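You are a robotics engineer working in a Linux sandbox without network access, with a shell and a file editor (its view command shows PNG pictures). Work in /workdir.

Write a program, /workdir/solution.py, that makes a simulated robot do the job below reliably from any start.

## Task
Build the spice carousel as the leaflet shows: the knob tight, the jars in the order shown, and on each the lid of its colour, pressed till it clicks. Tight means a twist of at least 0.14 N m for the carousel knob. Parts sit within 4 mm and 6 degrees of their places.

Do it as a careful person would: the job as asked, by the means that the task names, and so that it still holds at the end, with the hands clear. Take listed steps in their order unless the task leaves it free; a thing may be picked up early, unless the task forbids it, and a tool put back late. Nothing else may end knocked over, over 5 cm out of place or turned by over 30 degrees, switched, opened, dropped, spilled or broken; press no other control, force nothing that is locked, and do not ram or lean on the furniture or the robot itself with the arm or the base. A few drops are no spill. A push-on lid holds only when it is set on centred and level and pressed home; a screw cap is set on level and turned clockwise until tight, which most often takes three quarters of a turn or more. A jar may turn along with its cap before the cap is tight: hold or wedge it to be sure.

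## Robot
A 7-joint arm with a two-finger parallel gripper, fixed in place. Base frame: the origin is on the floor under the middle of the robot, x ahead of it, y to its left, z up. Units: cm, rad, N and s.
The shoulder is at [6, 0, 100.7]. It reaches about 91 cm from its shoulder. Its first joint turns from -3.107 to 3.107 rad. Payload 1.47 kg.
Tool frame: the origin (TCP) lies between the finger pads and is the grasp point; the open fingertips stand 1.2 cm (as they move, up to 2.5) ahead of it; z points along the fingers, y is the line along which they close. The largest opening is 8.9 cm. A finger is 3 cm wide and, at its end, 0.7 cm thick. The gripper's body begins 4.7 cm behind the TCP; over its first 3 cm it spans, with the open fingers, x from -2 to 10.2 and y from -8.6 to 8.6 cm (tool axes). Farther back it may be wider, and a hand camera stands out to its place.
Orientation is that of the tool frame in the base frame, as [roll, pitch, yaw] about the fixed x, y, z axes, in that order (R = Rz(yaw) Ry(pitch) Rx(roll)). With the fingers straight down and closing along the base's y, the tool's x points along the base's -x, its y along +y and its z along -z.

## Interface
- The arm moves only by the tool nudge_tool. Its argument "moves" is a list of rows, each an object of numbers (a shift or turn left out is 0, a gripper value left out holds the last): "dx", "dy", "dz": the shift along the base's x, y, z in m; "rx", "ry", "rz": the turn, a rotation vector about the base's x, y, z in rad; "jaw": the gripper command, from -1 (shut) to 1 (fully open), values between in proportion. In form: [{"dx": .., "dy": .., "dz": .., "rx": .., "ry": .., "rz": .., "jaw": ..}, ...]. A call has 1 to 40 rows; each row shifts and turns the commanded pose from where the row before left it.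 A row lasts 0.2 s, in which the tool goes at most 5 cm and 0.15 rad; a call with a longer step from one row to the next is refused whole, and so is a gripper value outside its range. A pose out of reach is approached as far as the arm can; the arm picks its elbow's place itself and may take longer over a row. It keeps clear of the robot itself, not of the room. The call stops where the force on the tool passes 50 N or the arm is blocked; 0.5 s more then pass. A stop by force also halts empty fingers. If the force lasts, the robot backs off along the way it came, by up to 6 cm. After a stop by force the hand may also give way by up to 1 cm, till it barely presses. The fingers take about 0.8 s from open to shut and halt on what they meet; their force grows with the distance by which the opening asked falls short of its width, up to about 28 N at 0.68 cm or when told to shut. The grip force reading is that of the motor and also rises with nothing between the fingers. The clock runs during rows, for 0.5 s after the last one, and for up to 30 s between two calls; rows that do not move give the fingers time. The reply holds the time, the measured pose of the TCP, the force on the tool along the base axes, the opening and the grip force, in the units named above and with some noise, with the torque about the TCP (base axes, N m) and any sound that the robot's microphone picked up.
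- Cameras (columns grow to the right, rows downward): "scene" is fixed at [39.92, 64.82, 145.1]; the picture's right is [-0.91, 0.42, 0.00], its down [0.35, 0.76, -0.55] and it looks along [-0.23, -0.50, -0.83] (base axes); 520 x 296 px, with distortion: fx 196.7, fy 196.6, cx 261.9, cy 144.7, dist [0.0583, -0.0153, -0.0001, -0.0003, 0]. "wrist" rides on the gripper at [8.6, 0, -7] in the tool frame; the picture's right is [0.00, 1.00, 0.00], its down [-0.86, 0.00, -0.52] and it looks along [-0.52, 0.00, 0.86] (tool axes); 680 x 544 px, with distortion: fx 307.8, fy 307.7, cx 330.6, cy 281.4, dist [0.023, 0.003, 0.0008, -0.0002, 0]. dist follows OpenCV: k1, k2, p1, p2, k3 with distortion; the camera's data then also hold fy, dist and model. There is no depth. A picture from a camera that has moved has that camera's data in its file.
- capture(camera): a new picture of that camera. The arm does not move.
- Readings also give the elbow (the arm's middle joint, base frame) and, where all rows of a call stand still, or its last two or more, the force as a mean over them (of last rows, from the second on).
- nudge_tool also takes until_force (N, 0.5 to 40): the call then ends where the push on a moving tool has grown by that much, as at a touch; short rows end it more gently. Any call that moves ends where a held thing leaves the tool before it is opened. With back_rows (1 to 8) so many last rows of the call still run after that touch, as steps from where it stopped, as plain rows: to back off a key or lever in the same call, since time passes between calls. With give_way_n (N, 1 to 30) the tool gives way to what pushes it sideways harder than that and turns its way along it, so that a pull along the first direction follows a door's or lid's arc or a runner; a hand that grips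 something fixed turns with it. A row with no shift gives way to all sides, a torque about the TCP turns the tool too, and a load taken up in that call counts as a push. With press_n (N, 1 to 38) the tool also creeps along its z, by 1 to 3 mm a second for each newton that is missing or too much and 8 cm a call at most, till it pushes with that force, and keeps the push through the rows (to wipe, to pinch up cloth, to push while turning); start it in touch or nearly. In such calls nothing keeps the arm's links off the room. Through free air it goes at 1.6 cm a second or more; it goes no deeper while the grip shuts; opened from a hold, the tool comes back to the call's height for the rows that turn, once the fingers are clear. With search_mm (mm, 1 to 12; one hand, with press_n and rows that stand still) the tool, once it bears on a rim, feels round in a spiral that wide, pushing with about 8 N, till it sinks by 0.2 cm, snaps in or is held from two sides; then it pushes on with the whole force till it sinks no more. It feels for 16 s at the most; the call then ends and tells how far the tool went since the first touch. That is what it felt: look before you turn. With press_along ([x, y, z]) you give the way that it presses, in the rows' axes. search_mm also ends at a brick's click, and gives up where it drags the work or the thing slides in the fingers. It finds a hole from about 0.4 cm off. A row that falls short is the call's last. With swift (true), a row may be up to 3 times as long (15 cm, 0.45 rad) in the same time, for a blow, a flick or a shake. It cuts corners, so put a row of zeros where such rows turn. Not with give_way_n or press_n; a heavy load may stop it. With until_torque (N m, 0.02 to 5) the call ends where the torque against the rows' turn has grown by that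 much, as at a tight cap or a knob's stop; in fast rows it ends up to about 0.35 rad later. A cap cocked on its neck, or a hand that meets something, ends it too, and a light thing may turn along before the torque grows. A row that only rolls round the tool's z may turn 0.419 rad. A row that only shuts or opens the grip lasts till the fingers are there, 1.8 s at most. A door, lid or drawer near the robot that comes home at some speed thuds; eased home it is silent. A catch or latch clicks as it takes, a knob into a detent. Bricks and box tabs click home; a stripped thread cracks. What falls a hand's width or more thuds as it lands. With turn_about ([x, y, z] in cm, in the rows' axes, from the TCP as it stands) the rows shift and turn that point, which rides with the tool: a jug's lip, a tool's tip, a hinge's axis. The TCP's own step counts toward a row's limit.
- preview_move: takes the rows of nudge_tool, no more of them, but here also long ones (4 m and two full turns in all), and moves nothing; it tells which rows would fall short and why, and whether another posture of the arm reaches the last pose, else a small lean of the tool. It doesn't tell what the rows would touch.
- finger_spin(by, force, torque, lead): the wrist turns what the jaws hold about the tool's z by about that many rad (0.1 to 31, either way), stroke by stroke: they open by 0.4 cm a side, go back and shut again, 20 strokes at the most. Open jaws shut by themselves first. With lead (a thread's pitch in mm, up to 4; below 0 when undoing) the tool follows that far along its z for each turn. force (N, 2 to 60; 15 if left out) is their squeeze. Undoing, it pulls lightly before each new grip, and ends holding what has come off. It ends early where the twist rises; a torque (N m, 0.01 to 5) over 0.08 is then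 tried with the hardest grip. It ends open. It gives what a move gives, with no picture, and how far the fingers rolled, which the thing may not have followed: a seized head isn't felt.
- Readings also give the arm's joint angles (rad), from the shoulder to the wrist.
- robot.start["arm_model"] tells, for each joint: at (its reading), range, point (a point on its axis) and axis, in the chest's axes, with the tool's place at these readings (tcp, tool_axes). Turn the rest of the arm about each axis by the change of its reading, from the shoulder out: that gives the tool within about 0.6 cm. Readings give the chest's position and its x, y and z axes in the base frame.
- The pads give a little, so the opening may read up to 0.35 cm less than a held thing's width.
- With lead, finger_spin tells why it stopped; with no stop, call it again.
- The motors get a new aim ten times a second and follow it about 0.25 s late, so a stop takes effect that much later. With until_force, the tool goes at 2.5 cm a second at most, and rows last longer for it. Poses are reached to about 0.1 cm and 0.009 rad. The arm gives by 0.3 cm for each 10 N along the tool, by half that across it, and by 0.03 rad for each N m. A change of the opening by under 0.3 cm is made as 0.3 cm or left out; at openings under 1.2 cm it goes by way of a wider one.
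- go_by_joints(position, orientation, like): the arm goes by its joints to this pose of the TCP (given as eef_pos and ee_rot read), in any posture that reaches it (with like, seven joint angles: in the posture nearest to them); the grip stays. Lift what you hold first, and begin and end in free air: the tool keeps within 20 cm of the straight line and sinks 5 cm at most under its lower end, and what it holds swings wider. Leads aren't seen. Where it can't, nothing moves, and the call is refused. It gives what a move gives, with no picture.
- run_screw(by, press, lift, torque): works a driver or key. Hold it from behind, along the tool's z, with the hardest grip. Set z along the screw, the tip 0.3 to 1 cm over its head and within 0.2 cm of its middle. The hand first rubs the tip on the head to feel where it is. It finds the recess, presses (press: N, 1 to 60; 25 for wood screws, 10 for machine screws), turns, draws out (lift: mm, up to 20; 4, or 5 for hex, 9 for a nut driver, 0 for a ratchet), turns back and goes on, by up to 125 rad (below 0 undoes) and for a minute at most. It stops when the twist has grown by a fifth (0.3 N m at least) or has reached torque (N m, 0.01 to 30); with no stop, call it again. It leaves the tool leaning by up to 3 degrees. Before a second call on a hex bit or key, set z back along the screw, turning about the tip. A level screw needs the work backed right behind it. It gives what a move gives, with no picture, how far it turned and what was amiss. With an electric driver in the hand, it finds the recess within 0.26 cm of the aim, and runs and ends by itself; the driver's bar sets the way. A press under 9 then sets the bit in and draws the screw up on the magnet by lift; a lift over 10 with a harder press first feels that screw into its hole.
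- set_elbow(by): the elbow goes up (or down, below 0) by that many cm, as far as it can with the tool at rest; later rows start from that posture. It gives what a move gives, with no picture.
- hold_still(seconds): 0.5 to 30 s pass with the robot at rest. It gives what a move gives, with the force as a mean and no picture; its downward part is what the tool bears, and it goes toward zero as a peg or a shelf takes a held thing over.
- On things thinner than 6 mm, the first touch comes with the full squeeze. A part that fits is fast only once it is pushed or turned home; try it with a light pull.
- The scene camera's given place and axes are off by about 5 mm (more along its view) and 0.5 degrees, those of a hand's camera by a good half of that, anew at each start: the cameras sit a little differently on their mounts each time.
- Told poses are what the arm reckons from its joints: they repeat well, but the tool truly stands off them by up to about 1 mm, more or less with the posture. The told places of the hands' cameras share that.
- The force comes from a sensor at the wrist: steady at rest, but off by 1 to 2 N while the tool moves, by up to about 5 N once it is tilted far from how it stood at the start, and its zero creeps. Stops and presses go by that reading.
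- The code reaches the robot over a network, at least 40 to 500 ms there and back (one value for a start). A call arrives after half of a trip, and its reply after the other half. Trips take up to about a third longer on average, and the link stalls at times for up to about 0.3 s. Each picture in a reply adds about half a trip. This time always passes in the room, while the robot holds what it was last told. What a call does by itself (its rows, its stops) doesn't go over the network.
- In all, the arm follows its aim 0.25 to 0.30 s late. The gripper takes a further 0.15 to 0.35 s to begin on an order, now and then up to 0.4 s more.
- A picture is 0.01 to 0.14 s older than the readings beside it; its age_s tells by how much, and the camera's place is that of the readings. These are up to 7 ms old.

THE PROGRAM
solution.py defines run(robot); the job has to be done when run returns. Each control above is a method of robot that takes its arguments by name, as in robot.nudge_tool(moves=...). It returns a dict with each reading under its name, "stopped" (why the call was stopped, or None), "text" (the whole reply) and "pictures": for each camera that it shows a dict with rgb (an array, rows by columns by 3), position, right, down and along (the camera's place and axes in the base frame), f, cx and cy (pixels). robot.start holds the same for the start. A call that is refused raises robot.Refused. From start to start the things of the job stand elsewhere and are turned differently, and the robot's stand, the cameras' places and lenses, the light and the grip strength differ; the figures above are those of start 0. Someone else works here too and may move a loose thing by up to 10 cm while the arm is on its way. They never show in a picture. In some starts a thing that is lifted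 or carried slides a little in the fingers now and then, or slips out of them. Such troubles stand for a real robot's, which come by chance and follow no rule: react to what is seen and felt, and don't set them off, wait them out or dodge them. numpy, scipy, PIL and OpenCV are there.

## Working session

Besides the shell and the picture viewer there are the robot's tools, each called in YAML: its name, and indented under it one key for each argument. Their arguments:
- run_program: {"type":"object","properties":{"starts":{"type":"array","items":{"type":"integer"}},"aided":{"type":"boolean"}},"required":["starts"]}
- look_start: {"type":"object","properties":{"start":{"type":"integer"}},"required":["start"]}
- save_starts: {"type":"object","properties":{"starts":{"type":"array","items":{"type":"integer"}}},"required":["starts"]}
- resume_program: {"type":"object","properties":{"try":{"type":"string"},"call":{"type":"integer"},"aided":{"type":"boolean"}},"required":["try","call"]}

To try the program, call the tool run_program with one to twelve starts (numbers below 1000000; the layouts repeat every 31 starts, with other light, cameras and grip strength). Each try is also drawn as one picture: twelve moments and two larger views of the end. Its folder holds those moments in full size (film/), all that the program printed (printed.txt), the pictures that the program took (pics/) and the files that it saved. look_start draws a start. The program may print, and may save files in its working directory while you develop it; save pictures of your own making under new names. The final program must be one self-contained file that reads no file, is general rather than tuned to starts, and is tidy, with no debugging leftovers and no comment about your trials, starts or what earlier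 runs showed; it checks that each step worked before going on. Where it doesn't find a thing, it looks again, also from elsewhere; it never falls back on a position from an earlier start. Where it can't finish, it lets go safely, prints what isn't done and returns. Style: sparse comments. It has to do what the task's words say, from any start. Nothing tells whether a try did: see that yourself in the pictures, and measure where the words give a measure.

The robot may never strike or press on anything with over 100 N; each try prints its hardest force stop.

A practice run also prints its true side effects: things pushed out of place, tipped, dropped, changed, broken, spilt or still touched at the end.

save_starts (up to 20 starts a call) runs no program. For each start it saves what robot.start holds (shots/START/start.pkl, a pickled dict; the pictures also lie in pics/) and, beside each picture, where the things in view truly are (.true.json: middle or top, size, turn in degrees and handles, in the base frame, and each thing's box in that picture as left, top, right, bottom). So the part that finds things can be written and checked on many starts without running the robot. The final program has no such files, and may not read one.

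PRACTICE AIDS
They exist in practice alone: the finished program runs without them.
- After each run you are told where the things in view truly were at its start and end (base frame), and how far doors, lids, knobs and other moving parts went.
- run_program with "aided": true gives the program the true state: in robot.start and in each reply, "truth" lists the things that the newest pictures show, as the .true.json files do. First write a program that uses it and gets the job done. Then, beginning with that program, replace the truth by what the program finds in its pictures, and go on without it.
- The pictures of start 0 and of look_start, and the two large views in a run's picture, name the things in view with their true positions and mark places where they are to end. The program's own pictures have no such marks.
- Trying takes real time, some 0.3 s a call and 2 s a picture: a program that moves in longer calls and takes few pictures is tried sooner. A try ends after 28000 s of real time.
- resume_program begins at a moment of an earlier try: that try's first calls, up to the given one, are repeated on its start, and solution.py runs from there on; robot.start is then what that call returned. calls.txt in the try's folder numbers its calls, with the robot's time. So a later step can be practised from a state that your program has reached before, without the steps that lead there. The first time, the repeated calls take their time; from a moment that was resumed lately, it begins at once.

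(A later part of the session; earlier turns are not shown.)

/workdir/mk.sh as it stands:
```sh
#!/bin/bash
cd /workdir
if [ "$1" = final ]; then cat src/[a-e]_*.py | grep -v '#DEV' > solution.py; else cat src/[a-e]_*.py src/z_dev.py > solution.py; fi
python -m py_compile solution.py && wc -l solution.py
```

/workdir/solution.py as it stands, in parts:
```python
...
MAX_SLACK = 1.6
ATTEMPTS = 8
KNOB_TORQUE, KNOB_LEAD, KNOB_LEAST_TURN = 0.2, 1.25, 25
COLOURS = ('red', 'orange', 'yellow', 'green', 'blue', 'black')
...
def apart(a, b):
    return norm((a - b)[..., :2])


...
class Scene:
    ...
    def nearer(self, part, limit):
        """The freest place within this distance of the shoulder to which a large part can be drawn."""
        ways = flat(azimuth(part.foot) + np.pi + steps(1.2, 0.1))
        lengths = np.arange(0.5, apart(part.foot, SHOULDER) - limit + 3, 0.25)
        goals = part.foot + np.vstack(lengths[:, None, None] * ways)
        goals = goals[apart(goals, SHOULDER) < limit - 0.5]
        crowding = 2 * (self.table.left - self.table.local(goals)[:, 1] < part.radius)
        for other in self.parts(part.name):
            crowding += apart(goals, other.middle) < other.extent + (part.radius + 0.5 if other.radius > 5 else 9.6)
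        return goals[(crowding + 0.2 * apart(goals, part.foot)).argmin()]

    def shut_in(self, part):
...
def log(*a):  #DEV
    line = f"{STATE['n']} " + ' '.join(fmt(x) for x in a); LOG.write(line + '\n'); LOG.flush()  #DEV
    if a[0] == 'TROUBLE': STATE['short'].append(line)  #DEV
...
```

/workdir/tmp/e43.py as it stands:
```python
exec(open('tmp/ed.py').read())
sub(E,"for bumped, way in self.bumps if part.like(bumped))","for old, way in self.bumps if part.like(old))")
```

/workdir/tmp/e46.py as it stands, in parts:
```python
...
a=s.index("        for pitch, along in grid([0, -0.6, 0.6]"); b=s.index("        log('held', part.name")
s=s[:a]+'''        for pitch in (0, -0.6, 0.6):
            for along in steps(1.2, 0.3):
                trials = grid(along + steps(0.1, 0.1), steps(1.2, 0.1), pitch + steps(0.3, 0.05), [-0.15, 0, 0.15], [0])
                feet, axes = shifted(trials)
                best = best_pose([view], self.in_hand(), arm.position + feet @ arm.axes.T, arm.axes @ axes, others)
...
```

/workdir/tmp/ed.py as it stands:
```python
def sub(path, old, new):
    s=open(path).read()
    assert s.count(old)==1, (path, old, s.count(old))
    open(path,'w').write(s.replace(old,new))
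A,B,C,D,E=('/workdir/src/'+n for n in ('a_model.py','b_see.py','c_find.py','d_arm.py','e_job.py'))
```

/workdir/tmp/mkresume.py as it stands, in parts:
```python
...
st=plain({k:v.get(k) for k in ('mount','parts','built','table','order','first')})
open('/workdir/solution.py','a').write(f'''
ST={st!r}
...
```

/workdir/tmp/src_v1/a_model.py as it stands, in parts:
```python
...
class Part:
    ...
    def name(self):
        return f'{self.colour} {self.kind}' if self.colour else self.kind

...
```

View /workdir/tmp/leaf.png

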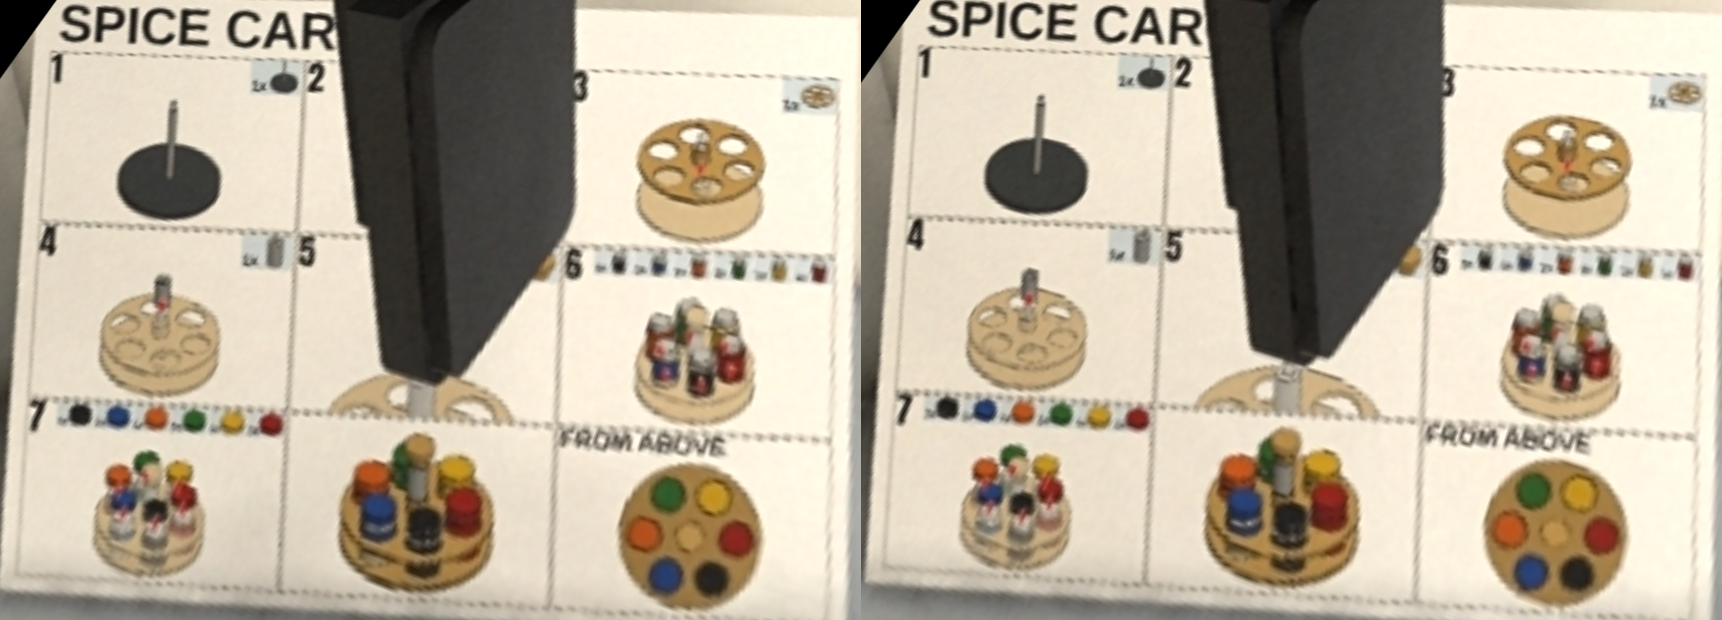

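run_program:
  starts: [153,154,155,156,157,158,159,160,161,162,163,164]

```text
start 153: the program ran to its end; ended at 813 s after 291 calls; force stops 0; side effects: none; picture: runs/038_start153/film.png
truly, at the start (base frame, cm): carousel base middle [47.5, 53.7, 81.3], turned -43.0 degrees; bamboo turntable middle [38.1, 70.9, 76.0], turned -39.0 degrees; bamboo jar ring middle [64.4, 42.2, 75.5], turned -34.0 degrees; steel sleeve middle [35.5, 34.4, 76.3], turned -135.0 degrees; red spice jar middle [21.4, 63.9, 77.5], turned 116.0 degrees; yellow spice jar middle [28.5, 48.6, 77.5], turned -18.0 degrees; green spice jar middle [10.5, 65.8, 77.5], turned -129.0 degrees; orange spice jar middle [25.4, 40.4, 77.5], turned -74.0 degrees; blue spice jar middle [14.1, 56.5, 77.5], turned 180.0 degrees; black spice jar middle [24.0, 77.4, 77.5], turned -44.0 degrees; carousel knob middle [59.5, 59.0, 75.6], turned -100.0 degrees; red jar lid middle [36.8, 42.1, 74.8], turned 121.0 degrees; yellow jar lid middle [40.7, 29.2, 74.8], turned 78.0 degrees; green jar lid middle [44.7, 39.9, 74.8], turned 26.0 degrees; orange jar lid middle [49.6, 24.7, 74.8], turned -9.0 degrees; blue jar lid middle [61.2, 22.8, 74.8], turned -126.0 degrees
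truly, at the end (base frame, cm): bamboo turntable middle [47.5, 53.8, 77.8], turned -39.0 degrees; bamboo jar ring middle [47.6, 53.7, 81.3], turned -27.0 degrees; steel sleeve middle [47.6, 53.7, 85.1], turned -152.0 degrees; red spice jar middle [52.5, 57.1, 80.1], turned 115.0 degrees; yellow spice jar middle [47.2, 59.6, 80.1], turned -18.0 degrees; green spice jar middle [42.3, 56.4, 80.1], turned 36.0 degrees; orange spice jar middle [42.7, 50.5, 80.1], turned -81.0 degrees; blue spice jar middle [48.1, 47.8, 80.1], turned -178.0 degrees; black spice jar middle [52.9, 51.2, 80.1], turned 1.0 degrees; carousel knob middle [47.5, 53.7, 89.1], turned -152.0 degrees; red jar lid middle [52.5, 57.1, 83.3], turned 143.0 degrees; yellow jar lid middle [47.2, 59.6, 83.3], turned 74.0 degrees; green jar lid middle [42.3, 56.4, 83.3], turned -131.0 degrees; orange jar lid middle [42.7, 50.5, 83.3], turned -8.0 degrees; blue jar lid middle [48.1, 47.8, 83.3], turned -5.0 degrees; black jar lid middle [52.9, 51.2, 83.3], turned -102.0 degrees
done; 16; real; 747; cpu; 61

start 154: the program ran to its end; ended at 844 s after 304 calls; force stops 0; side effects: none; picture: runs/038_start154/film.png
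truly, at the start (base frame, cm): carousel base middle [42.2, 54.7, 81.3], turned 34.0 degrees; bamboo turntable middle [34.0, 78.7, 76.0], turned 143.0 degrees; bamboo jar ring middle [62.7, 39.1, 75.5], turned -28.0 degrees; steel sleeve middle [10.6, 68.0, 76.3], turned 122.0 degrees; red spice jar middle [29.2, 63.1, 77.5], turned -64.0 degrees; yellow spice jar middle [17.5, 45.1, 77.5], turned 11.0 degrees; green spice jar middle [18.5, 64.2, 77.5], turned -28.0 degrees; orange spice jar middle [22.3, 56.2, 77.5], turned 42.0 degrees; blue spice jar middle [28.4, 48.4, 77.5], turned 54.0 degrees; black spice jar middle [14.2, 53.5, 77.5], turned 16.0 degrees; carousel knob middle [33.6, 35.2, 75.6], turned -55.0 degrees; red jar lid middle [41.9, 31.4, 74.8], turned 78.0 degrees; yellow jar lid middle [57.3, 22.6, 74.8], turned 43.0 degrees; green jar lid middle [48.6, 65.4, 74.8], turned -38.0 degrees; orange jar lid middle [24.9, 41.4, 74.8], turned 125.0 degrees; blue jar lid middle [50.7, 12.9, 74.8], turned 93.0 degrees
truly, at the end (base frame, cm): bamboo turntable middle [42.2, 54.7, 77.8], turned 83.0 degrees; bamboo jar ring middle [42.3, 54.8, 81.3], turned -37.0 degrees; steel sleeve middle [42.3, 54.8, 85.1], turned 158.0 degrees; red spice jar middle [43.1, 60.6, 80.1], turned -65.0 degrees; yellow spice jar middle [37.5, 58.3, 80.1], turned 8.0 degrees; green spice jar middle [36.9, 52.6, 80.1], turned -59.0 degrees; orange spice jar middle [41.4, 49.0, 80.1], turned 41.0 degrees; blue spice jar middle [47.1, 51.2, 80.1], turned 53.0 degrees; black spice jar middle [47.6, 57.1, 80.1], turned 0.0 degrees; carousel knob middle [42.2, 54.7, 89.1], turned -45.0 degrees; red jar lid middle [43.1, 60.6, 83.3], turned 77.0 degrees; yellow jar lid middle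 [37.5, 58.3, 83.3], turned 47.0 degrees; green jar lid middle [36.9, 52.6, 83.3], turned -76.0 degrees; orange jar lid middle [41.4, 49.0, 83.3], turned 139.0 degrees; blue jar lid middle [47.1, 51.2, 83.3], turned -102.0 degrees; black jar lid middle [47.6, 57.1, 83.3], turned -45.0 degrees
done; 16; real; 739; cpu; 68; 18 TROUBLE turntable the turntable is not where it was

start 155: the program ran to its end; ended at 856 s after 277 calls; force stops 0; side effects: none; picture: runs/038_start155/film.png
truly, at the start (base frame, cm): carousel base middle [46.9, 48.5, 81.3], turned 135.0 degrees; bamboo turntable middle [28.3, 67.9, 76.0], turned 24.0 degrees; bamboo jar ring middle [61.9, 35.7, 75.5], turned 36.0 degrees; steel sleeve middle [38.0, 40.0, 76.3], turned -135.0 degrees; red spice jar middle [28.1, 40.8, 77.5], turned -70.0 degrees; yellow spice jar middle [22.1, 36.8, 77.5], turned -59.0 degrees; green spice jar middle [7.1, 58.4, 77.5], turned 14.0 degrees; orange spice jar middle [24.4, 47.8, 77.5], turned 75.0 degrees; blue spice jar middle [12.7, 47.0, 77.5], turned -118.0 degrees; black spice jar middle [17.0, 53.4, 77.5], turned -32.0 degrees; carousel knob middle [40.5, 22.4, 75.6], turned -33.0 degrees; red jar lid middle [48.8, 24.9, 74.8], turned -13.0 degrees; yellow jar lid middle [55.7, 18.3, 74.8], turned 4.0 degrees; green jar lid middle [35.5, 34.1, 74.8], turned 69.0 degrees; orange jar lid middle [32.8, 24.1, 74.8], turned 0.0 degrees; blue jar lid middle [45.4, 11.5, 74.8], turned -23.0 degrees
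truly, at the end (base frame, cm): bamboo turntable middle [46.9, 48.5, 77.8], turned 15.0 degrees; bamboo jar ring middle [47.0, 48.5, 81.3], turned 23.0 degrees; steel sleeve middle [46.9, 48.5, 85.1], turned -133.0 degrees; red spice jar middle [46.1, 42.7, 80.1], turned -71.0 degrees; yellow spice jar middle [51.7, 45.0, 80.1], turned -82.0 degrees; green spice jar middle [52.5, 50.7, 80.1], turned 15.0 degrees; orange spice jar middle [47.8, 54.3, 80.1], turned 75.0 degrees; blue spice jar middle [42.4, 52.2, 80.1], turned -119.0 degrees; black spice jar middle [41.5, 46.4, 80.1], turned -62.0 degrees; carousel knob middle [46.9, 48.4, 89.1], turned -25.0 degrees; red jar lid middle [46.1, 42.7, 83.3], turned -14.0 degrees; yellow jar lid middle [51.7, 45.0, 83.3], turned -147.0 degrees; green jar lid middle [52.5, 50.7, 83.3], turned 70.0 degrees; orange jar lid middle [47.8, 54.3, 83.3], turned -1.0 degrees; blue jar lid middle [42.4, 52.2, 83.3], turned -17.0 degrees; black jar lid middle [41.5, 46.4, 83.3], turned 64.0 degrees
done; 16; real; 725; cpu; 61

start 156: the program ran to its end; ended at 845 s after 290 calls; force stops 0; side effects: none; picture: runs/038_start156/film.png
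truly, at the start (base frame, cm): carousel base middle [28.9, 51.8, 81.3], turned -27.0 degrees; bamboo turntable middle [20.8, 72.0, 76.0], turned -47.0 degrees; bamboo jar ring middle [49.5, 41.4, 75.5], turned 41.0 degrees; steel sleeve middle [14.5, 48.6, 76.3], turned 48.0 degrees; red spice jar middle [9.8, 81.6, 77.5], turned -159.0 degrees; yellow spice jar middle [19.5, 34.4, 77.5], turned 174.0 degrees; green spice jar middle [0.9, 47.5, 77.5], turned 160.0 degrees; orange spice jar middle [14.5, 56.7, 77.5], turned 142.0 degrees; blue spice jar middle [5.8, 67.4, 77.5], turned 155.0 degrees; black spice jar middle [0.9, 61.5, 77.5], turned 20.0 degrees; carousel knob middle [21.3, 24.9, 75.6], turned 3.0 degrees; red jar lid middle [30.0, 20.8, 74.8], turned -78.0 degrees; yellow jar lid middle [44.9, 25.7, 74.8], turned -29.0 degrees; green jar lid middle [31.7, 37.0, 74.8], turned 136.0 degrees; orange jar lid middle [27.3, 29.7, 74.8], turned 88.0 degrees; blue jar lid middle [39.7, 17.7, 74.8], turned 60.0 degrees
truly, at the end (base frame, cm): bamboo turntable middle [28.8, 51.9, 77.8], turned -47.0 degrees; bamboo jar ring middle [28.9, 51.8, 81.3], turned 34.0 degrees; steel sleeve middle [28.9, 51.8, 85.1], turned 49.0 degrees; red spice jar middle [29.3, 45.9, 80.1], turned -171.0 degrees; yellow spice jar middle [34.0, 49.2, 80.1], turned -180.0 degrees; green spice jar middle [33.8, 55.2, 80.1], turned 154.0 degrees; orange spice jar middle [28.4, 57.7, 80.1], turned 102.0 degrees; blue spice jar middle [23.5, 54.4, 80.1], turned -154.0 degrees; black spice jar middle [23.9, 48.5, 80.1], turned -17.0 degrees; carousel knob middle [28.9, 51.8, 89.1], turned -3.0 degrees; red jar lid middle [29.3, 45.9, 83.3], turned -75.0 degrees; yellow jar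 lid middle [34.0, 49.2, 83.3], turned -139.0 degrees; green jar lid middle [33.8, 55.2, 83.3], turned -171.0 degrees; orange jar lid middle [28.4, 57.7, 83.3], turned 110.0 degrees; blue jar lid middle [23.5, 54.4, 83.3], turned 61.0 degrees; black jar lid middle [23.9, 48.5, 83.3], turned -32.0 degrees
done; 16; real; 755; cpu; 81; 106 TROUBLE black jar the black jar left the fingers

start 157: the program ran to its end; ended at 745 s after 275 calls; force stops 0; side effects: none; picture: runs/038_start157/film.png
truly, at the start (base frame, cm): carousel base middle [45.8, 55.7, 81.3], turned -45.0 degrees; bamboo turntable middle [37.5, 76.3, 76.0], turned 52.0 degrees; bamboo jar ring middle [61.8, 45.8, 75.5], turned -133.0 degrees; steel sleeve middle [33.8, 43.8, 76.3], turned 41.0 degrees; red spice jar middle [38.9, 40.0, 77.5], turned 109.0 degrees; yellow spice jar middle [9.6, 61.9, 77.5], turned -143.0 degrees; green spice jar middle [33.4, 59.3, 77.5], turned 118.0 degrees; orange spice jar middle [22.0, 65.2, 77.5], turned 10.0 degrees; blue spice jar middle [26.9, 53.8, 77.5], turned 80.0 degrees; black spice jar middle [13.3, 71.0, 77.5], turned 48.0 degrees; carousel knob middle [19.5, 57.0, 75.6], turned -119.0 degrees; red jar lid middle [52.2, 26.4, 74.8], turned 59.0 degrees; yellow jar lid middle [42.5, 25.7, 74.8], turned -123.0 degrees; green jar lid middle [43.6, 34.5, 74.8], turned 106.0 degrees; orange jar lid middle [30.8, 37.9, 74.8], turned 138.0 degrees; blue jar lid middle [53.9, 18.6, 74.8], turned -153.0 degrees
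truly, at the end (base frame, cm): bamboo turntable middle [45.8, 55.8, 77.8], turned 52.0 degrees; bamboo jar ring middle [45.8, 55.8, 81.3], turned -91.0 degrees; steel sleeve middle [45.8, 55.8, 85.1], turned 68.0 degrees; red spice jar middle [45.7, 49.8, 80.1], turned 109.0 degrees; yellow spice jar middle [51.0, 52.9, 80.1], turned -158.0 degrees; green spice jar middle [50.9, 58.7, 80.1], turned 157.0 degrees; orange spice jar middle [45.8, 61.7, 80.1], turned 11.0 degrees; blue spice jar middle [40.8, 59.0, 80.1], turned 82.0 degrees; black spice jar middle [40.8, 52.9, 80.1], turned -82.0 degrees; carousel knob middle [45.8, 55.7, 89.1], turned 12.0 degrees; red jar lid middle [45.8, 49.8, 83.3], turned 58.0 degrees; yellow jar lid middle [51.0, 52.9, 83.3], turned -122.0 degrees; green jar lid middle [50.9, 58.7, 83.3], turned 106.0 degrees; orange jar lid middle [45.8, 61.7, 83.3], turned 140.0 degrees; blue jar lid middle [40.8, 59.0, 83.3], turned -136.0 degrees; black jar lid middle [40.8, 52.9, 83.3], turned -162.0 degrees
done; 16; real; 673; cpu; 57

start 158: the program ran to its end; ended at 733 s after 275 calls; force stops 0; side effects: none; picture: runs/038_start158/film.png
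truly, at the start (base frame, cm): carousel base middle [51.4, 12.0, 81.3], turned -9.0 degrees; bamboo turntable middle [61.8, 40.9, 76.0], turned 170.0 degrees; bamboo jar ring middle [61.8, -10.0, 75.5], turned -90.0 degrees; steel sleeve middle [68.7, 9.4, 76.3], turned -164.0 degrees; red spice jar middle [45.3, 26.6, 77.5], turned 127.0 degrees; yellow spice jar middle [37.8, 26.6, 77.5], turned -76.0 degrees; green spice jar middle [36.6, 44.3, 77.5], turned 20.0 degrees; orange spice jar middle [56.9, 26.2, 77.5], turned -167.0 degrees; blue spice jar middle [38.1, 35.3, 77.5], turned 136.0 degrees; black spice jar middle [66.2, 22.7, 77.5], turned 19.0 degrees; carousel knob middle [39.7, -1.4, 75.6], turned 57.0 degrees; red jar lid middle [48.3, -2.3, 74.8], turned -78.0 degrees; yellow jar lid middle [40.1, -11.5, 74.8], turned 108.0 degrees; green jar lid middle [33.1, 0.9, 74.8], turned 8.0 degrees; orange jar lid middle [47.9, -11.9, 74.8], turned -46.0 degrees; blue jar lid middle [39.7, -20.4, 74.8], turned -85.0 degrees
truly, at the end (base frame, cm): bamboo turntable middle [51.4, 12.0, 77.8], turned 170.0 degrees; bamboo jar ring middle [51.4, 11.9, 81.3], turned -74.0 degrees; steel sleeve middle [51.4, 11.9, 85.1], turned -163.0 degrees; red spice jar middle [45.7, 13.5, 80.1], turned 128.0 degrees; yellow spice jar middle [47.3, 7.8, 80.1], turned -76.0 degrees; green spice jar middle [53.0, 6.2, 80.1], turned 13.0 degrees; orange spice jar middle [57.2, 10.4, 80.1], turned 133.0 degrees; blue spice jar middle [55.5, 16.1, 80.1], turned 135.0 degrees; black spice jar middle [49.8, 17.7, 80.1], turned 26.0 degrees; carousel knob middle [51.3, 12.0, 89.1], turned 63.0 degrees; red jar lid middle [45.7, 13.5, 83.3], turned 149.0 degrees; yellow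 jar lid middle [47.3, 7.8, 83.3], turned 115.0 degrees; green jar lid middle [53.0, 6.2, 83.3], turned -29.0 degrees; orange jar lid middle [57.2, 10.4, 83.3], turned -47.0 degrees; blue jar lid middle [55.5, 16.1, 83.3], turned -130.0 degrees; black jar lid middle [49.8, 17.7, 83.3], turned 134.0 degrees
done; 16; real; 643; cpu; 65

start 159: the program ran to its end; ended at 811 s after 288 calls; force stops 0; side effects: none; picture: runs/038_start159/film.png
truly, at the start (base frame, cm): carousel base middle [47.9, 45.9, 81.3], turned 42.0 degrees; bamboo turntable middle [26.1, 65.2, 76.0], turned 134.0 degrees; bamboo jar ring middle [61.5, 31.2, 75.5], turned -35.0 degrees; steel sleeve middle [27.8, 38.5, 76.3], turned 121.0 degrees; red spice jar middle [15.0, 50.3, 77.5], turned -151.0 degrees; yellow spice jar middle [23.1, 30.8, 77.5], turned -76.0 degrees; green spice jar middle [1.1, 47.5, 77.5], turned 138.0 degrees; orange spice jar middle [34.5, 43.2, 77.5], turned 58.0 degrees; blue spice jar middle [18.6, 40.6, 77.5], turned -8.0 degrees; black spice jar middle [7.5, 53.9, 77.5], turned -2.0 degrees; carousel knob middle [7.3, 42.5, 75.6], turned -135.0 degrees; red jar lid middle [40.4, 15.8, 74.8], turned -138.0 degrees; yellow jar lid middle [49.5, 19.0, 74.8], turned 58.0 degrees; green jar lid middle [42.9, 34.9, 74.8], turned -148.0 degrees; orange jar lid middle [41.3, 25.2, 74.8], turned -136.0 degrees; blue jar lid middle [46.7, 10.5, 74.8], turned -158.0 degrees
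truly, at the end (base frame, cm): bamboo turntable middle [48.0, 45.8, 77.8], turned 126.0 degrees; bamboo jar ring middle [48.0, 45.9, 81.3], turned -45.0 degrees; steel sleeve middle [47.9, 45.8, 85.1], turned 120.0 degrees; red spice jar middle [43.9, 50.0, 80.1], turned -155.0 degrees; yellow spice jar middle [42.4, 44.3, 80.1], turned -75.0 degrees; green spice jar middle [46.5, 40.2, 80.1], turned 84.0 degrees; orange spice jar middle [52.3, 41.7, 80.1], turned 125.0 degrees; blue spice jar middle [53.8, 47.3, 80.1], turned -22.0 degrees; black spice jar middle [49.6, 51.5, 80.1], turned 60.0 degrees; carousel knob middle [47.9, 45.8, 89.1], turned -131.0 degrees; red jar lid middle [43.9, 50.0, 83.3], turned -121.0 degrees; yellow jar lid middle [42.4, 44.3, 83.3], turned 58.0 degrees; green jar lid middle [46.5, 40.2, 83.3], turned -164.0 degrees; orange jar lid middle [52.3, 41.7, 83.3], turned -137.0 degrees; blue jar lid middle [53.8, 47.3, 83.3], turned -172.0 degrees; black jar lid middle [49.6, 51.5, 83.3], turned -64.0 degrees
done; 16; real; 745; cpu; 72; 146 TROUBLE green jar the green jar is not where it was

start 160: the program ran to its end; ended at 840 s after 293 calls; force stops 0; side effects: none; picture: runs/038_start160/film.png
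truly, at the start (base frame, cm): carousel base middle [37.1, 55.0, 81.3], turned -47.0 degrees; bamboo turntable middle [24.7, 81.1, 76.0], turned 132.0 degrees; bamboo jar ring middle [58.7, 42.8, 75.5], turned 118.0 degrees; steel sleeve middle [23.1, 48.4, 76.3], turned -123.0 degrees; red spice jar middle [18.7, 56.1, 77.5], turned 170.0 degrees; yellow spice jar middle [13.2, 47.9, 77.5], turned 61.0 degrees; green spice jar middle [29.4, 66.1, 77.5], turned 17.0 degrees; orange spice jar middle [25.7, 40.0, 77.5], turned 168.0 degrees; blue spice jar middle [9.2, 62.4, 77.5], turned -39.0 degrees; black spice jar middle [9.6, 72.7, 77.5], turned -49.0 degrees; carousel knob middle [14.2, 68.0, 75.6], turned -54.0 degrees; red jar lid middle [39.8, 39.7, 74.8], turned 21.0 degrees; yellow jar lid middle [52.2, 26.7, 74.8], turned -45.0 degrees; green jar lid middle [50.7, 58.9, 74.8], turned -72.0 degrees; orange jar lid middle [33.9, 30.4, 74.8], turned 46.0 degrees; blue jar lid middle [46.7, 19.8, 74.8], turned 107.0 degrees
truly, at the end (base frame, cm): bamboo turntable middle [37.2, 54.9, 77.8], turned 127.0 degrees; bamboo jar ring middle [37.2, 55.0, 81.3], turned 147.0 degrees; steel sleeve middle [37.2, 55.0, 85.1], turned -155.0 degrees; red spice jar middle [31.9, 52.4, 80.1], turned 170.0 degrees; yellow spice jar middle [36.9, 49.1, 80.1], turned 60.0 degrees; green spice jar middle [42.1, 51.9, 80.1], turned 14.0 degrees; orange spice jar middle [42.6, 57.7, 80.1], turned 161.0 degrees; blue spice jar middle [37.6, 60.9, 80.1], turned -38.0 degrees; black spice jar middle [32.3, 58.4, 80.1], turned 123.0 degrees; carousel knob middle [37.1, 55.0, 89.1], turned -51.0 degrees; red jar lid middle [31.9, 52.4, 83.3], turned 11.0 degrees; yellow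 jar lid middle [36.9, 49.1, 83.3], turned 8.0 degrees; green jar lid middle [42.1, 51.9, 83.3], turned 4.0 degrees; orange jar lid middle [42.6, 57.7, 83.3], turned 46.0 degrees; blue jar lid middle [37.6, 60.9, 83.3], turned 63.0 degrees; black jar lid middle [32.3, 58.4, 83.3], turned -98.0 degrees
done; 16; real; 740; cpu; 78; 106 TROUBLE black jar the black jar left the fingers

start 161: the program ran to its end; ended at 793 s after 312 calls; force stops 0; side effects: none; picture: runs/038_start161/film.png
truly, at the start (base frame, cm): carousel base middle [56.8, 17.0, 81.3], turned -90.0 degrees; bamboo turntable middle [62.6, 37.4, 76.0], turned -83.0 degrees; bamboo jar ring middle [64.1, -10.9, 75.5], turned 70.0 degrees; steel sleeve middle [70.8, 23.9, 76.3], turned -100.0 degrees; red spice jar middle [62.7, 52.7, 77.5], turned -107.0 degrees; yellow spice jar middle [41.7, 24.3, 77.5], turned -25.0 degrees; green spice jar middle [34.6, 46.7, 77.5], turned -18.0 degrees; orange spice jar middle [69.3, 7.8, 77.5], turned 61.0 degrees; blue spice jar middle [46.0, 32.8, 77.5], turned 64.0 degrees; black spice jar middle [44.4, 43.8, 77.5], turned -136.0 degrees; carousel knob middle [38.8, 14.6, 75.6], turned 104.0 degrees; red jar lid middle [40.4, -4.9, 74.8], turned -72.0 degrees; yellow jar lid middle [47.8, -7.2, 74.8], turned 95.0 degrees; green jar lid middle [45.3, 13.7, 74.8], turned 105.0 degrees; orange jar lid middle [36.0, 6.8, 74.8], turned -165.0 degrees; blue jar lid middle [35.2, -15.5, 74.8], turned -52.0 degrees
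truly, at the end (base frame, cm): bamboo turntable middle [56.9, 17.0, 77.8], turned -98.0 degrees; bamboo jar ring middle [56.9, 17.0, 81.3], turned 105.0 degrees; steel sleeve middle [56.9, 17.0, 85.1], turned -101.0 degrees; red spice jar middle [55.3, 22.8, 80.1], turned 147.0 degrees; yellow spice jar middle [51.3, 18.5, 80.1], turned -27.0 degrees; green spice jar middle [52.8, 12.7, 80.1], turned -65.0 degrees; orange spice jar middle [58.6, 11.3, 80.1], turned 60.0 degrees; blue spice jar middle [62.7, 15.7, 80.1], turned 51.0 degrees; black spice jar middle [61.0, 21.4, 80.1], turned -136.0 degrees; carousel knob middle [56.8, 17.0, 89.1], turned 97.0 degrees; red jar lid middle [55.3, 22.8, 83.3], turned -7.0 degrees; yellow jar lid middle [51.3, 18.5, 83.3], turned 101.0 degrees; green jar lid middle [52.8, 12.7, 83.3], turned 115.0 degrees; orange jar lid middle [58.6, 11.3, 83.3], turned -165.0 degrees; blue jar lid middle [62.7, 15.7, 83.3], turned -154.0 degrees; black jar lid middle [61.0, 21.4, 83.3], turned -132.0 degrees
done; 16; real; 750; cpu; 81; 210 TROUBLE black lid the black lid is not where it was

start 162: the program ran to its end; ended at 756 s after 276 calls; force stops 0; side effects: none; picture: runs/038_start162/film.png
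truly, at the start (base frame, cm): carousel base middle [66.5, 17.2, 81.3], turned -113.0 degrees; bamboo turntable middle [73.0, 43.0, 76.0], turned -95.0 degrees; bamboo jar ring middle [73.7, -3.6, 75.5], turned 6.0 degrees; steel sleeve middle [50.5, 5.6, 76.3], turned 119.0 degrees; red spice jar middle [58.2, 36.0, 77.5], turned -42.0 degrees; yellow spice jar middle [52.1, 13.6, 77.5], turned -105.0 degrees; green spice jar middle [44.3, 49.4, 77.5], turned 178.0 degrees; orange spice jar middle [80.3, 24.9, 77.5], turned 123.0 degrees; blue spice jar middle [49.9, 37.8, 77.5], turned 119.0 degrees; black spice jar middle [57.7, 46.2, 77.5], turned 57.0 degrees; carousel knob middle [46.8, 21.0, 75.6], turned 152.0 degrees; red jar lid middle [44.6, -3.5, 74.8], turned -87.0 degrees; yellow jar lid middle [59.4, -14.1, 74.8], turned -19.0 degrees; green jar lid middle [58.0, 1.3, 74.8], turned -99.0 degrees; orange jar lid middle [44.5, 4.6, 74.8], turned 23.0 degrees; blue jar lid middle [49.9, -15.2, 74.8], turned 178.0 degrees
truly, at the end (base frame, cm): bamboo turntable middle [66.5, 17.1, 77.8], turned -89.0 degrees; bamboo jar ring middle [66.6, 17.2, 81.3], turned 46.0 degrees; steel sleeve middle [66.6, 17.2, 85.1], turned 119.0 degrees; red spice jar middle [70.8, 21.4, 80.1], turned -44.0 degrees; yellow spice jar middle [65.0, 22.8, 80.1], turned -51.0 degrees; green spice jar middle [60.8, 18.6, 80.1], turned 44.0 degrees; orange spice jar middle [62.4, 13.0, 80.1], turned 123.0 degrees; blue spice jar middle [68.3, 11.5, 80.1], turned 119.0 degrees; black spice jar middle [72.3, 15.6, 80.1], turned 57.0 degrees; carousel knob middle [66.5, 17.1, 89.1], turned 153.0 degrees; red jar lid middle [70.8, 21.4, 83.3], turned -74.0 degrees; yellow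 jar lid middle [65.0, 22.8, 83.3], turned -3.0 degrees; green jar lid middle [60.8, 18.6, 83.3], turned -150.0 degrees; orange jar lid middle [62.4, 13.0, 83.3], turned -7.0 degrees; blue jar lid middle [68.3, 11.5, 83.3], turned 20.0 degrees; black jar lid middle [72.3, 15.6, 83.3], turned -62.0 degrees
done; 16; real; 676; cpu; 60

start 163: the program ran to its end; ended at 824 s after 281 calls; force stops 0; side effects: none; picture: runs/038_start163/film.png
truly, at the start (base frame, cm): carousel base middle [40.1, 63.3, 81.3], turned -19.0 degrees; bamboo turntable middle [24.1, 78.4, 76.0], turned -55.0 degrees; bamboo jar ring middle [56.4, 44.9, 75.5], turned 17.0 degrees; steel sleeve middle [37.4, 40.0, 76.3], turned 78.0 degrees; red spice jar middle [4.9, 61.8, 77.5], turned 24.0 degrees; yellow spice jar middle [16.0, 51.0, 77.5], turned 82.0 degrees; green spice jar middle [-0.5, 67.3, 77.5], turned -27.0 degrees; orange spice jar middle [15.8, 62.2, 77.5], turned -110.0 degrees; blue spice jar middle [8.0, 53.6, 77.5], turned -132.0 degrees; black spice jar middle [10.0, 70.2, 77.5], turned 106.0 degrees; carousel knob middle [31.4, 43.0, 75.6], turned 128.0 degrees; red jar lid middle [22.6, 57.2, 74.8], turned -34.0 degrees; yellow jar lid middle [48.6, 30.3, 74.8], turned -45.0 degrees; green jar lid middle [34.9, 33.1, 74.8], turned -5.0 degrees; orange jar lid middle [24.0, 48.4, 74.8], turned 47.0 degrees; blue jar lid middle [42.3, 26.0, 74.8], turned 177.0 degrees
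truly, at the end (base frame, cm): bamboo turntable middle [39.3, 59.5, 77.8], turned -54.0 degrees; bamboo jar ring middle [39.4, 59.5, 81.3], turned 37.0 degrees; steel sleeve middle [39.4, 59.5, 85.1], turned 76.0 degrees; red spice jar middle [34.7, 56.1, 80.1], turned 26.0 degrees; yellow spice jar middle [40.1, 53.8, 80.1], turned 84.0 degrees; green spice jar middle [44.9, 57.2, 80.1], turned -53.0 degrees; orange spice jar middle [44.3, 63.0, 80.1], turned -109.0 degrees; blue spice jar middle [38.9, 65.4, 80.1], turned -132.0 degrees; black spice jar middle [34.1, 62.0, 80.1], turned 55.0 degrees; carousel knob middle [39.4, 59.5, 89.1], turned 132.0 degrees; red jar lid middle [34.7, 56.1, 83.3], turned -25.0 degrees; yellow jar lid middle [40.1, 53.8, 83.3], turned -20.0 degrees; green jar lid middle [44.9, 57.2, 83.3], turned -6.0 degrees; orange jar lid middle [44.3, 63.0, 83.3], turned 63.0 degrees; blue jar lid middle [38.9, 65.4, 83.3], turned 176.0 degrees; black jar lid middle [34.1, 62.0, 83.3], turned 20.0 degrees
done; 16; real; 714; cpu; 60

start 164: the program ran to its end; ended at 749 s after 286 calls; force stops 0; side effects: none; picture: runs/038_start164/film.png
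truly, at the start (base frame, cm): carousel base middle [56.6, 16.6, 81.3], turned 25.0 degrees; bamboo turntable middle [67.4, 42.4, 76.0], turned -92.0 degrees; bamboo jar ring middle [67.8, -6.1, 75.5], turned 109.0 degrees; steel sleeve middle [40.9, 31.4, 76.3], turned 93.0 degrees; red spice jar middle [51.9, 38.7, 77.5], turned -126.0 degrees; yellow spice jar middle [77.0, 20.3, 77.5], turned 160.0 degrees; green spice jar middle [42.6, 46.7, 77.5], turned -34.0 degrees; orange spice jar middle [47.8, 30.9, 77.5], turned 100.0 degrees; blue spice jar middle [40.3, 38.0, 77.5], turned 31.0 degrees; black spice jar middle [51.6, 46.1, 77.5], turned -147.0 degrees; carousel knob middle [43.1, 16.4, 75.6], turned -52.0 degrees; red jar lid middle [42.8, -18.5, 74.8], turned -91.0 degrees; yellow jar lid middle [42.3, -3.3, 74.8], turned -119.0 degrees; green jar lid middle [73.2, 11.1, 74.8], turned -20.0 degrees; orange jar lid middle [38.9, 7.6, 74.8], turned -154.0 degrees; blue jar lid middle [42.4, -11.4, 74.8], turned -114.0 degrees
truly, at the end (base frame, cm): bamboo turntable middle [56.5, 16.5, 77.8], turned -80.0 degrees; bamboo jar ring middle [56.6, 16.6, 81.3], turned 106.0 degrees; steel sleeve middle [56.6, 16.6, 85.1], turned 92.0 degrees; red spice jar middle [55.1, 22.3, 80.1], turned -126.0 degrees; yellow spice jar middle [51.0, 18.1, 80.1], turned 160.0 degrees; green spice jar middle [52.6, 12.3, 80.1], turned -35.0 degrees; orange spice jar middle [58.2, 10.9, 80.1], turned 99.0 degrees; blue spice jar middle [62.5, 15.1, 80.1], turned 10.0 degrees; black spice jar middle [60.9, 20.8, 80.1], turned -87.0 degrees; carousel knob middle [56.6, 16.6, 89.1], turned -51.0 degrees; red jar lid middle [55.1, 22.3, 83.3], turned -98.0 degrees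; yellow jar lid middle [51.0, 18.1, 83.3], turned -105.0 degrees; green jar lid middle [52.6, 12.3, 83.3], turned -14.0 degrees; orange jar lid middle [58.2, 10.9, 83.3], turned -153.0 degrees; blue jar lid middle [62.5, 15.1, 83.3], turned -119.0 degrees; black jar lid middle [60.9, 20.8, 83.3], turned -89.0 degrees
done; 16; real; 707; cpu; 74; 144 TROUBLE green jar the green jar is not where it was
```

```bash
cd /workdir; cat > tmp/e48.py <<'E'
exec(open('tmp/ed.py').read())
sub(E,"""        return goals[(crowding + 0.2 * apart(goals, part.foot)).argmin()]
""","""        shifts = apart(goals, part.foot)
        return goals[(crowding + 0.2 * shifts + 3 * (shifts > MAX_SLIDE)).argmin()]
""")
sub(A,"""ATTEMPTS = 8
""","""# A large part is drawn no farther than this over the table unless it would stay out of reach.
MAX_SLIDE = 4.4
ATTEMPTS = 8
""")
E
python tmp/e48.py; rm -rf tmp/src_v6; cp -r src tmp/src_v6; ./mk.sh final; awk 'length>120 {print FILENAME": "FNR": "length}' solution.py
python - <<'E'
import ast,re,collections
src=open('/workdir/solution.py').read(); t=ast.parse(src)
loads=collections.Counter()
for n in ast.walk(t):
    if isinstance(n,ast.Name) and isinstance(n.ctx,ast.Load): loads[n.id]+=1
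    if isinstance(n,ast.Attribute) and isinstance(n.ctx,ast.Load): loads[n.attr]+=1
for n in ast.walk(t):
    if isinstance(n,(ast.FunctionDef,ast.ClassDef)) and not loads[n.name] and not n.name.startswith('__'): print('unused def',n.name)
    if isinstance(n,ast.Attribute) and isinstance(n.ctx,ast.Store) and not loads[n.attr]: print('unused attr',n.attr,n.lineno)
    if isinstance(n,ast.alias) and not loads[n.asname or n.name]: print('unused import',n.name)
for n in t.body:
    if isinstance(n,ast.Assign):
        for m in ast.walk(n):
            if isinstance(m,ast.Name) and isinstance(m.ctx,ast.Store) and not loads[m.id]: print('unused const',m.id)
for f in ast.walk(t):
    if isinstance(f,ast.FunctionDef):
        L={n.id for n in ast.walk(f) if isinstance(n,ast.Name) and isinstance(n.ctx,ast.Load)}
        S={n.id for n in ast.walk(f) if isinstance(n,ast.Name) and isinstance(n.ctx,ast.Store)}|{a.arg for a in f.args.args}
        for s in S-L-{'_','self'}: print('unused local',f.name,s)
print([i for i,l in enumerate(src.split('\n')) if l!=l.rstrip()], re.findall(r'\n\n\n\n',src), repr(src[-150:]))
print(re.findall(r'(?i).*(?:\blog\(|debug|#DEV|open\(|pickle|truth|trial\b|earlier).*',src.replace('np.log(','')))
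print([m.group(0)[:40] for m in re.finditer(r'[^\n]\n\n?(?:def|class) ',src) if not m.group(0).startswith('e\ndef')])
E
grep -n '^\s*#' solution.py
```

```text
1772 solution.py
[] [] ' {", ".join(left)}.\')\n\n\ndef run(robot):\n    job = Job(robot)\n    try:\n        job.build()\n    except Trouble as trouble:\n        job.give_up(trouble)\n'
[]
[]
18:# Tilts from which a quarter turn of the hand leads to another tilt that clears the table.
20:# Beyond this tilt the forearm comes down near the parts.
22:# Views of the table: the camera's heading from straight outward, the hand's tilt and its height.
28:# Every part is a body of revolution: (radius, height) corners from its foot up.
38:# Circles that show even where they are no part of the outline.
46:# The circles by which a part is first picked out from above.
58:# Height of each part's foot in the finished carousel.
60:# Height of the foot at which a part first meets its seat's rim, and at which it rests before being fastened.
63:# Radius at the grip, least height of the fingertips over the foot, and handiest tilt.
68:# How much wider than a part the fingers open on the table and in the carousel.
70:# The most that the safety margins round the hand shrink by where no grip is found otherwise.
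72:# A large part is drawn no farther than this over the table unless it would stay out of reach.
81:# Where a part's colour is read: radii and heights.
499:        # Only a line that lies on the table top is in the same place in every view.
1222:    # Looking
1328:    # Moving
1392:    # Handling
1540:    # Building
```

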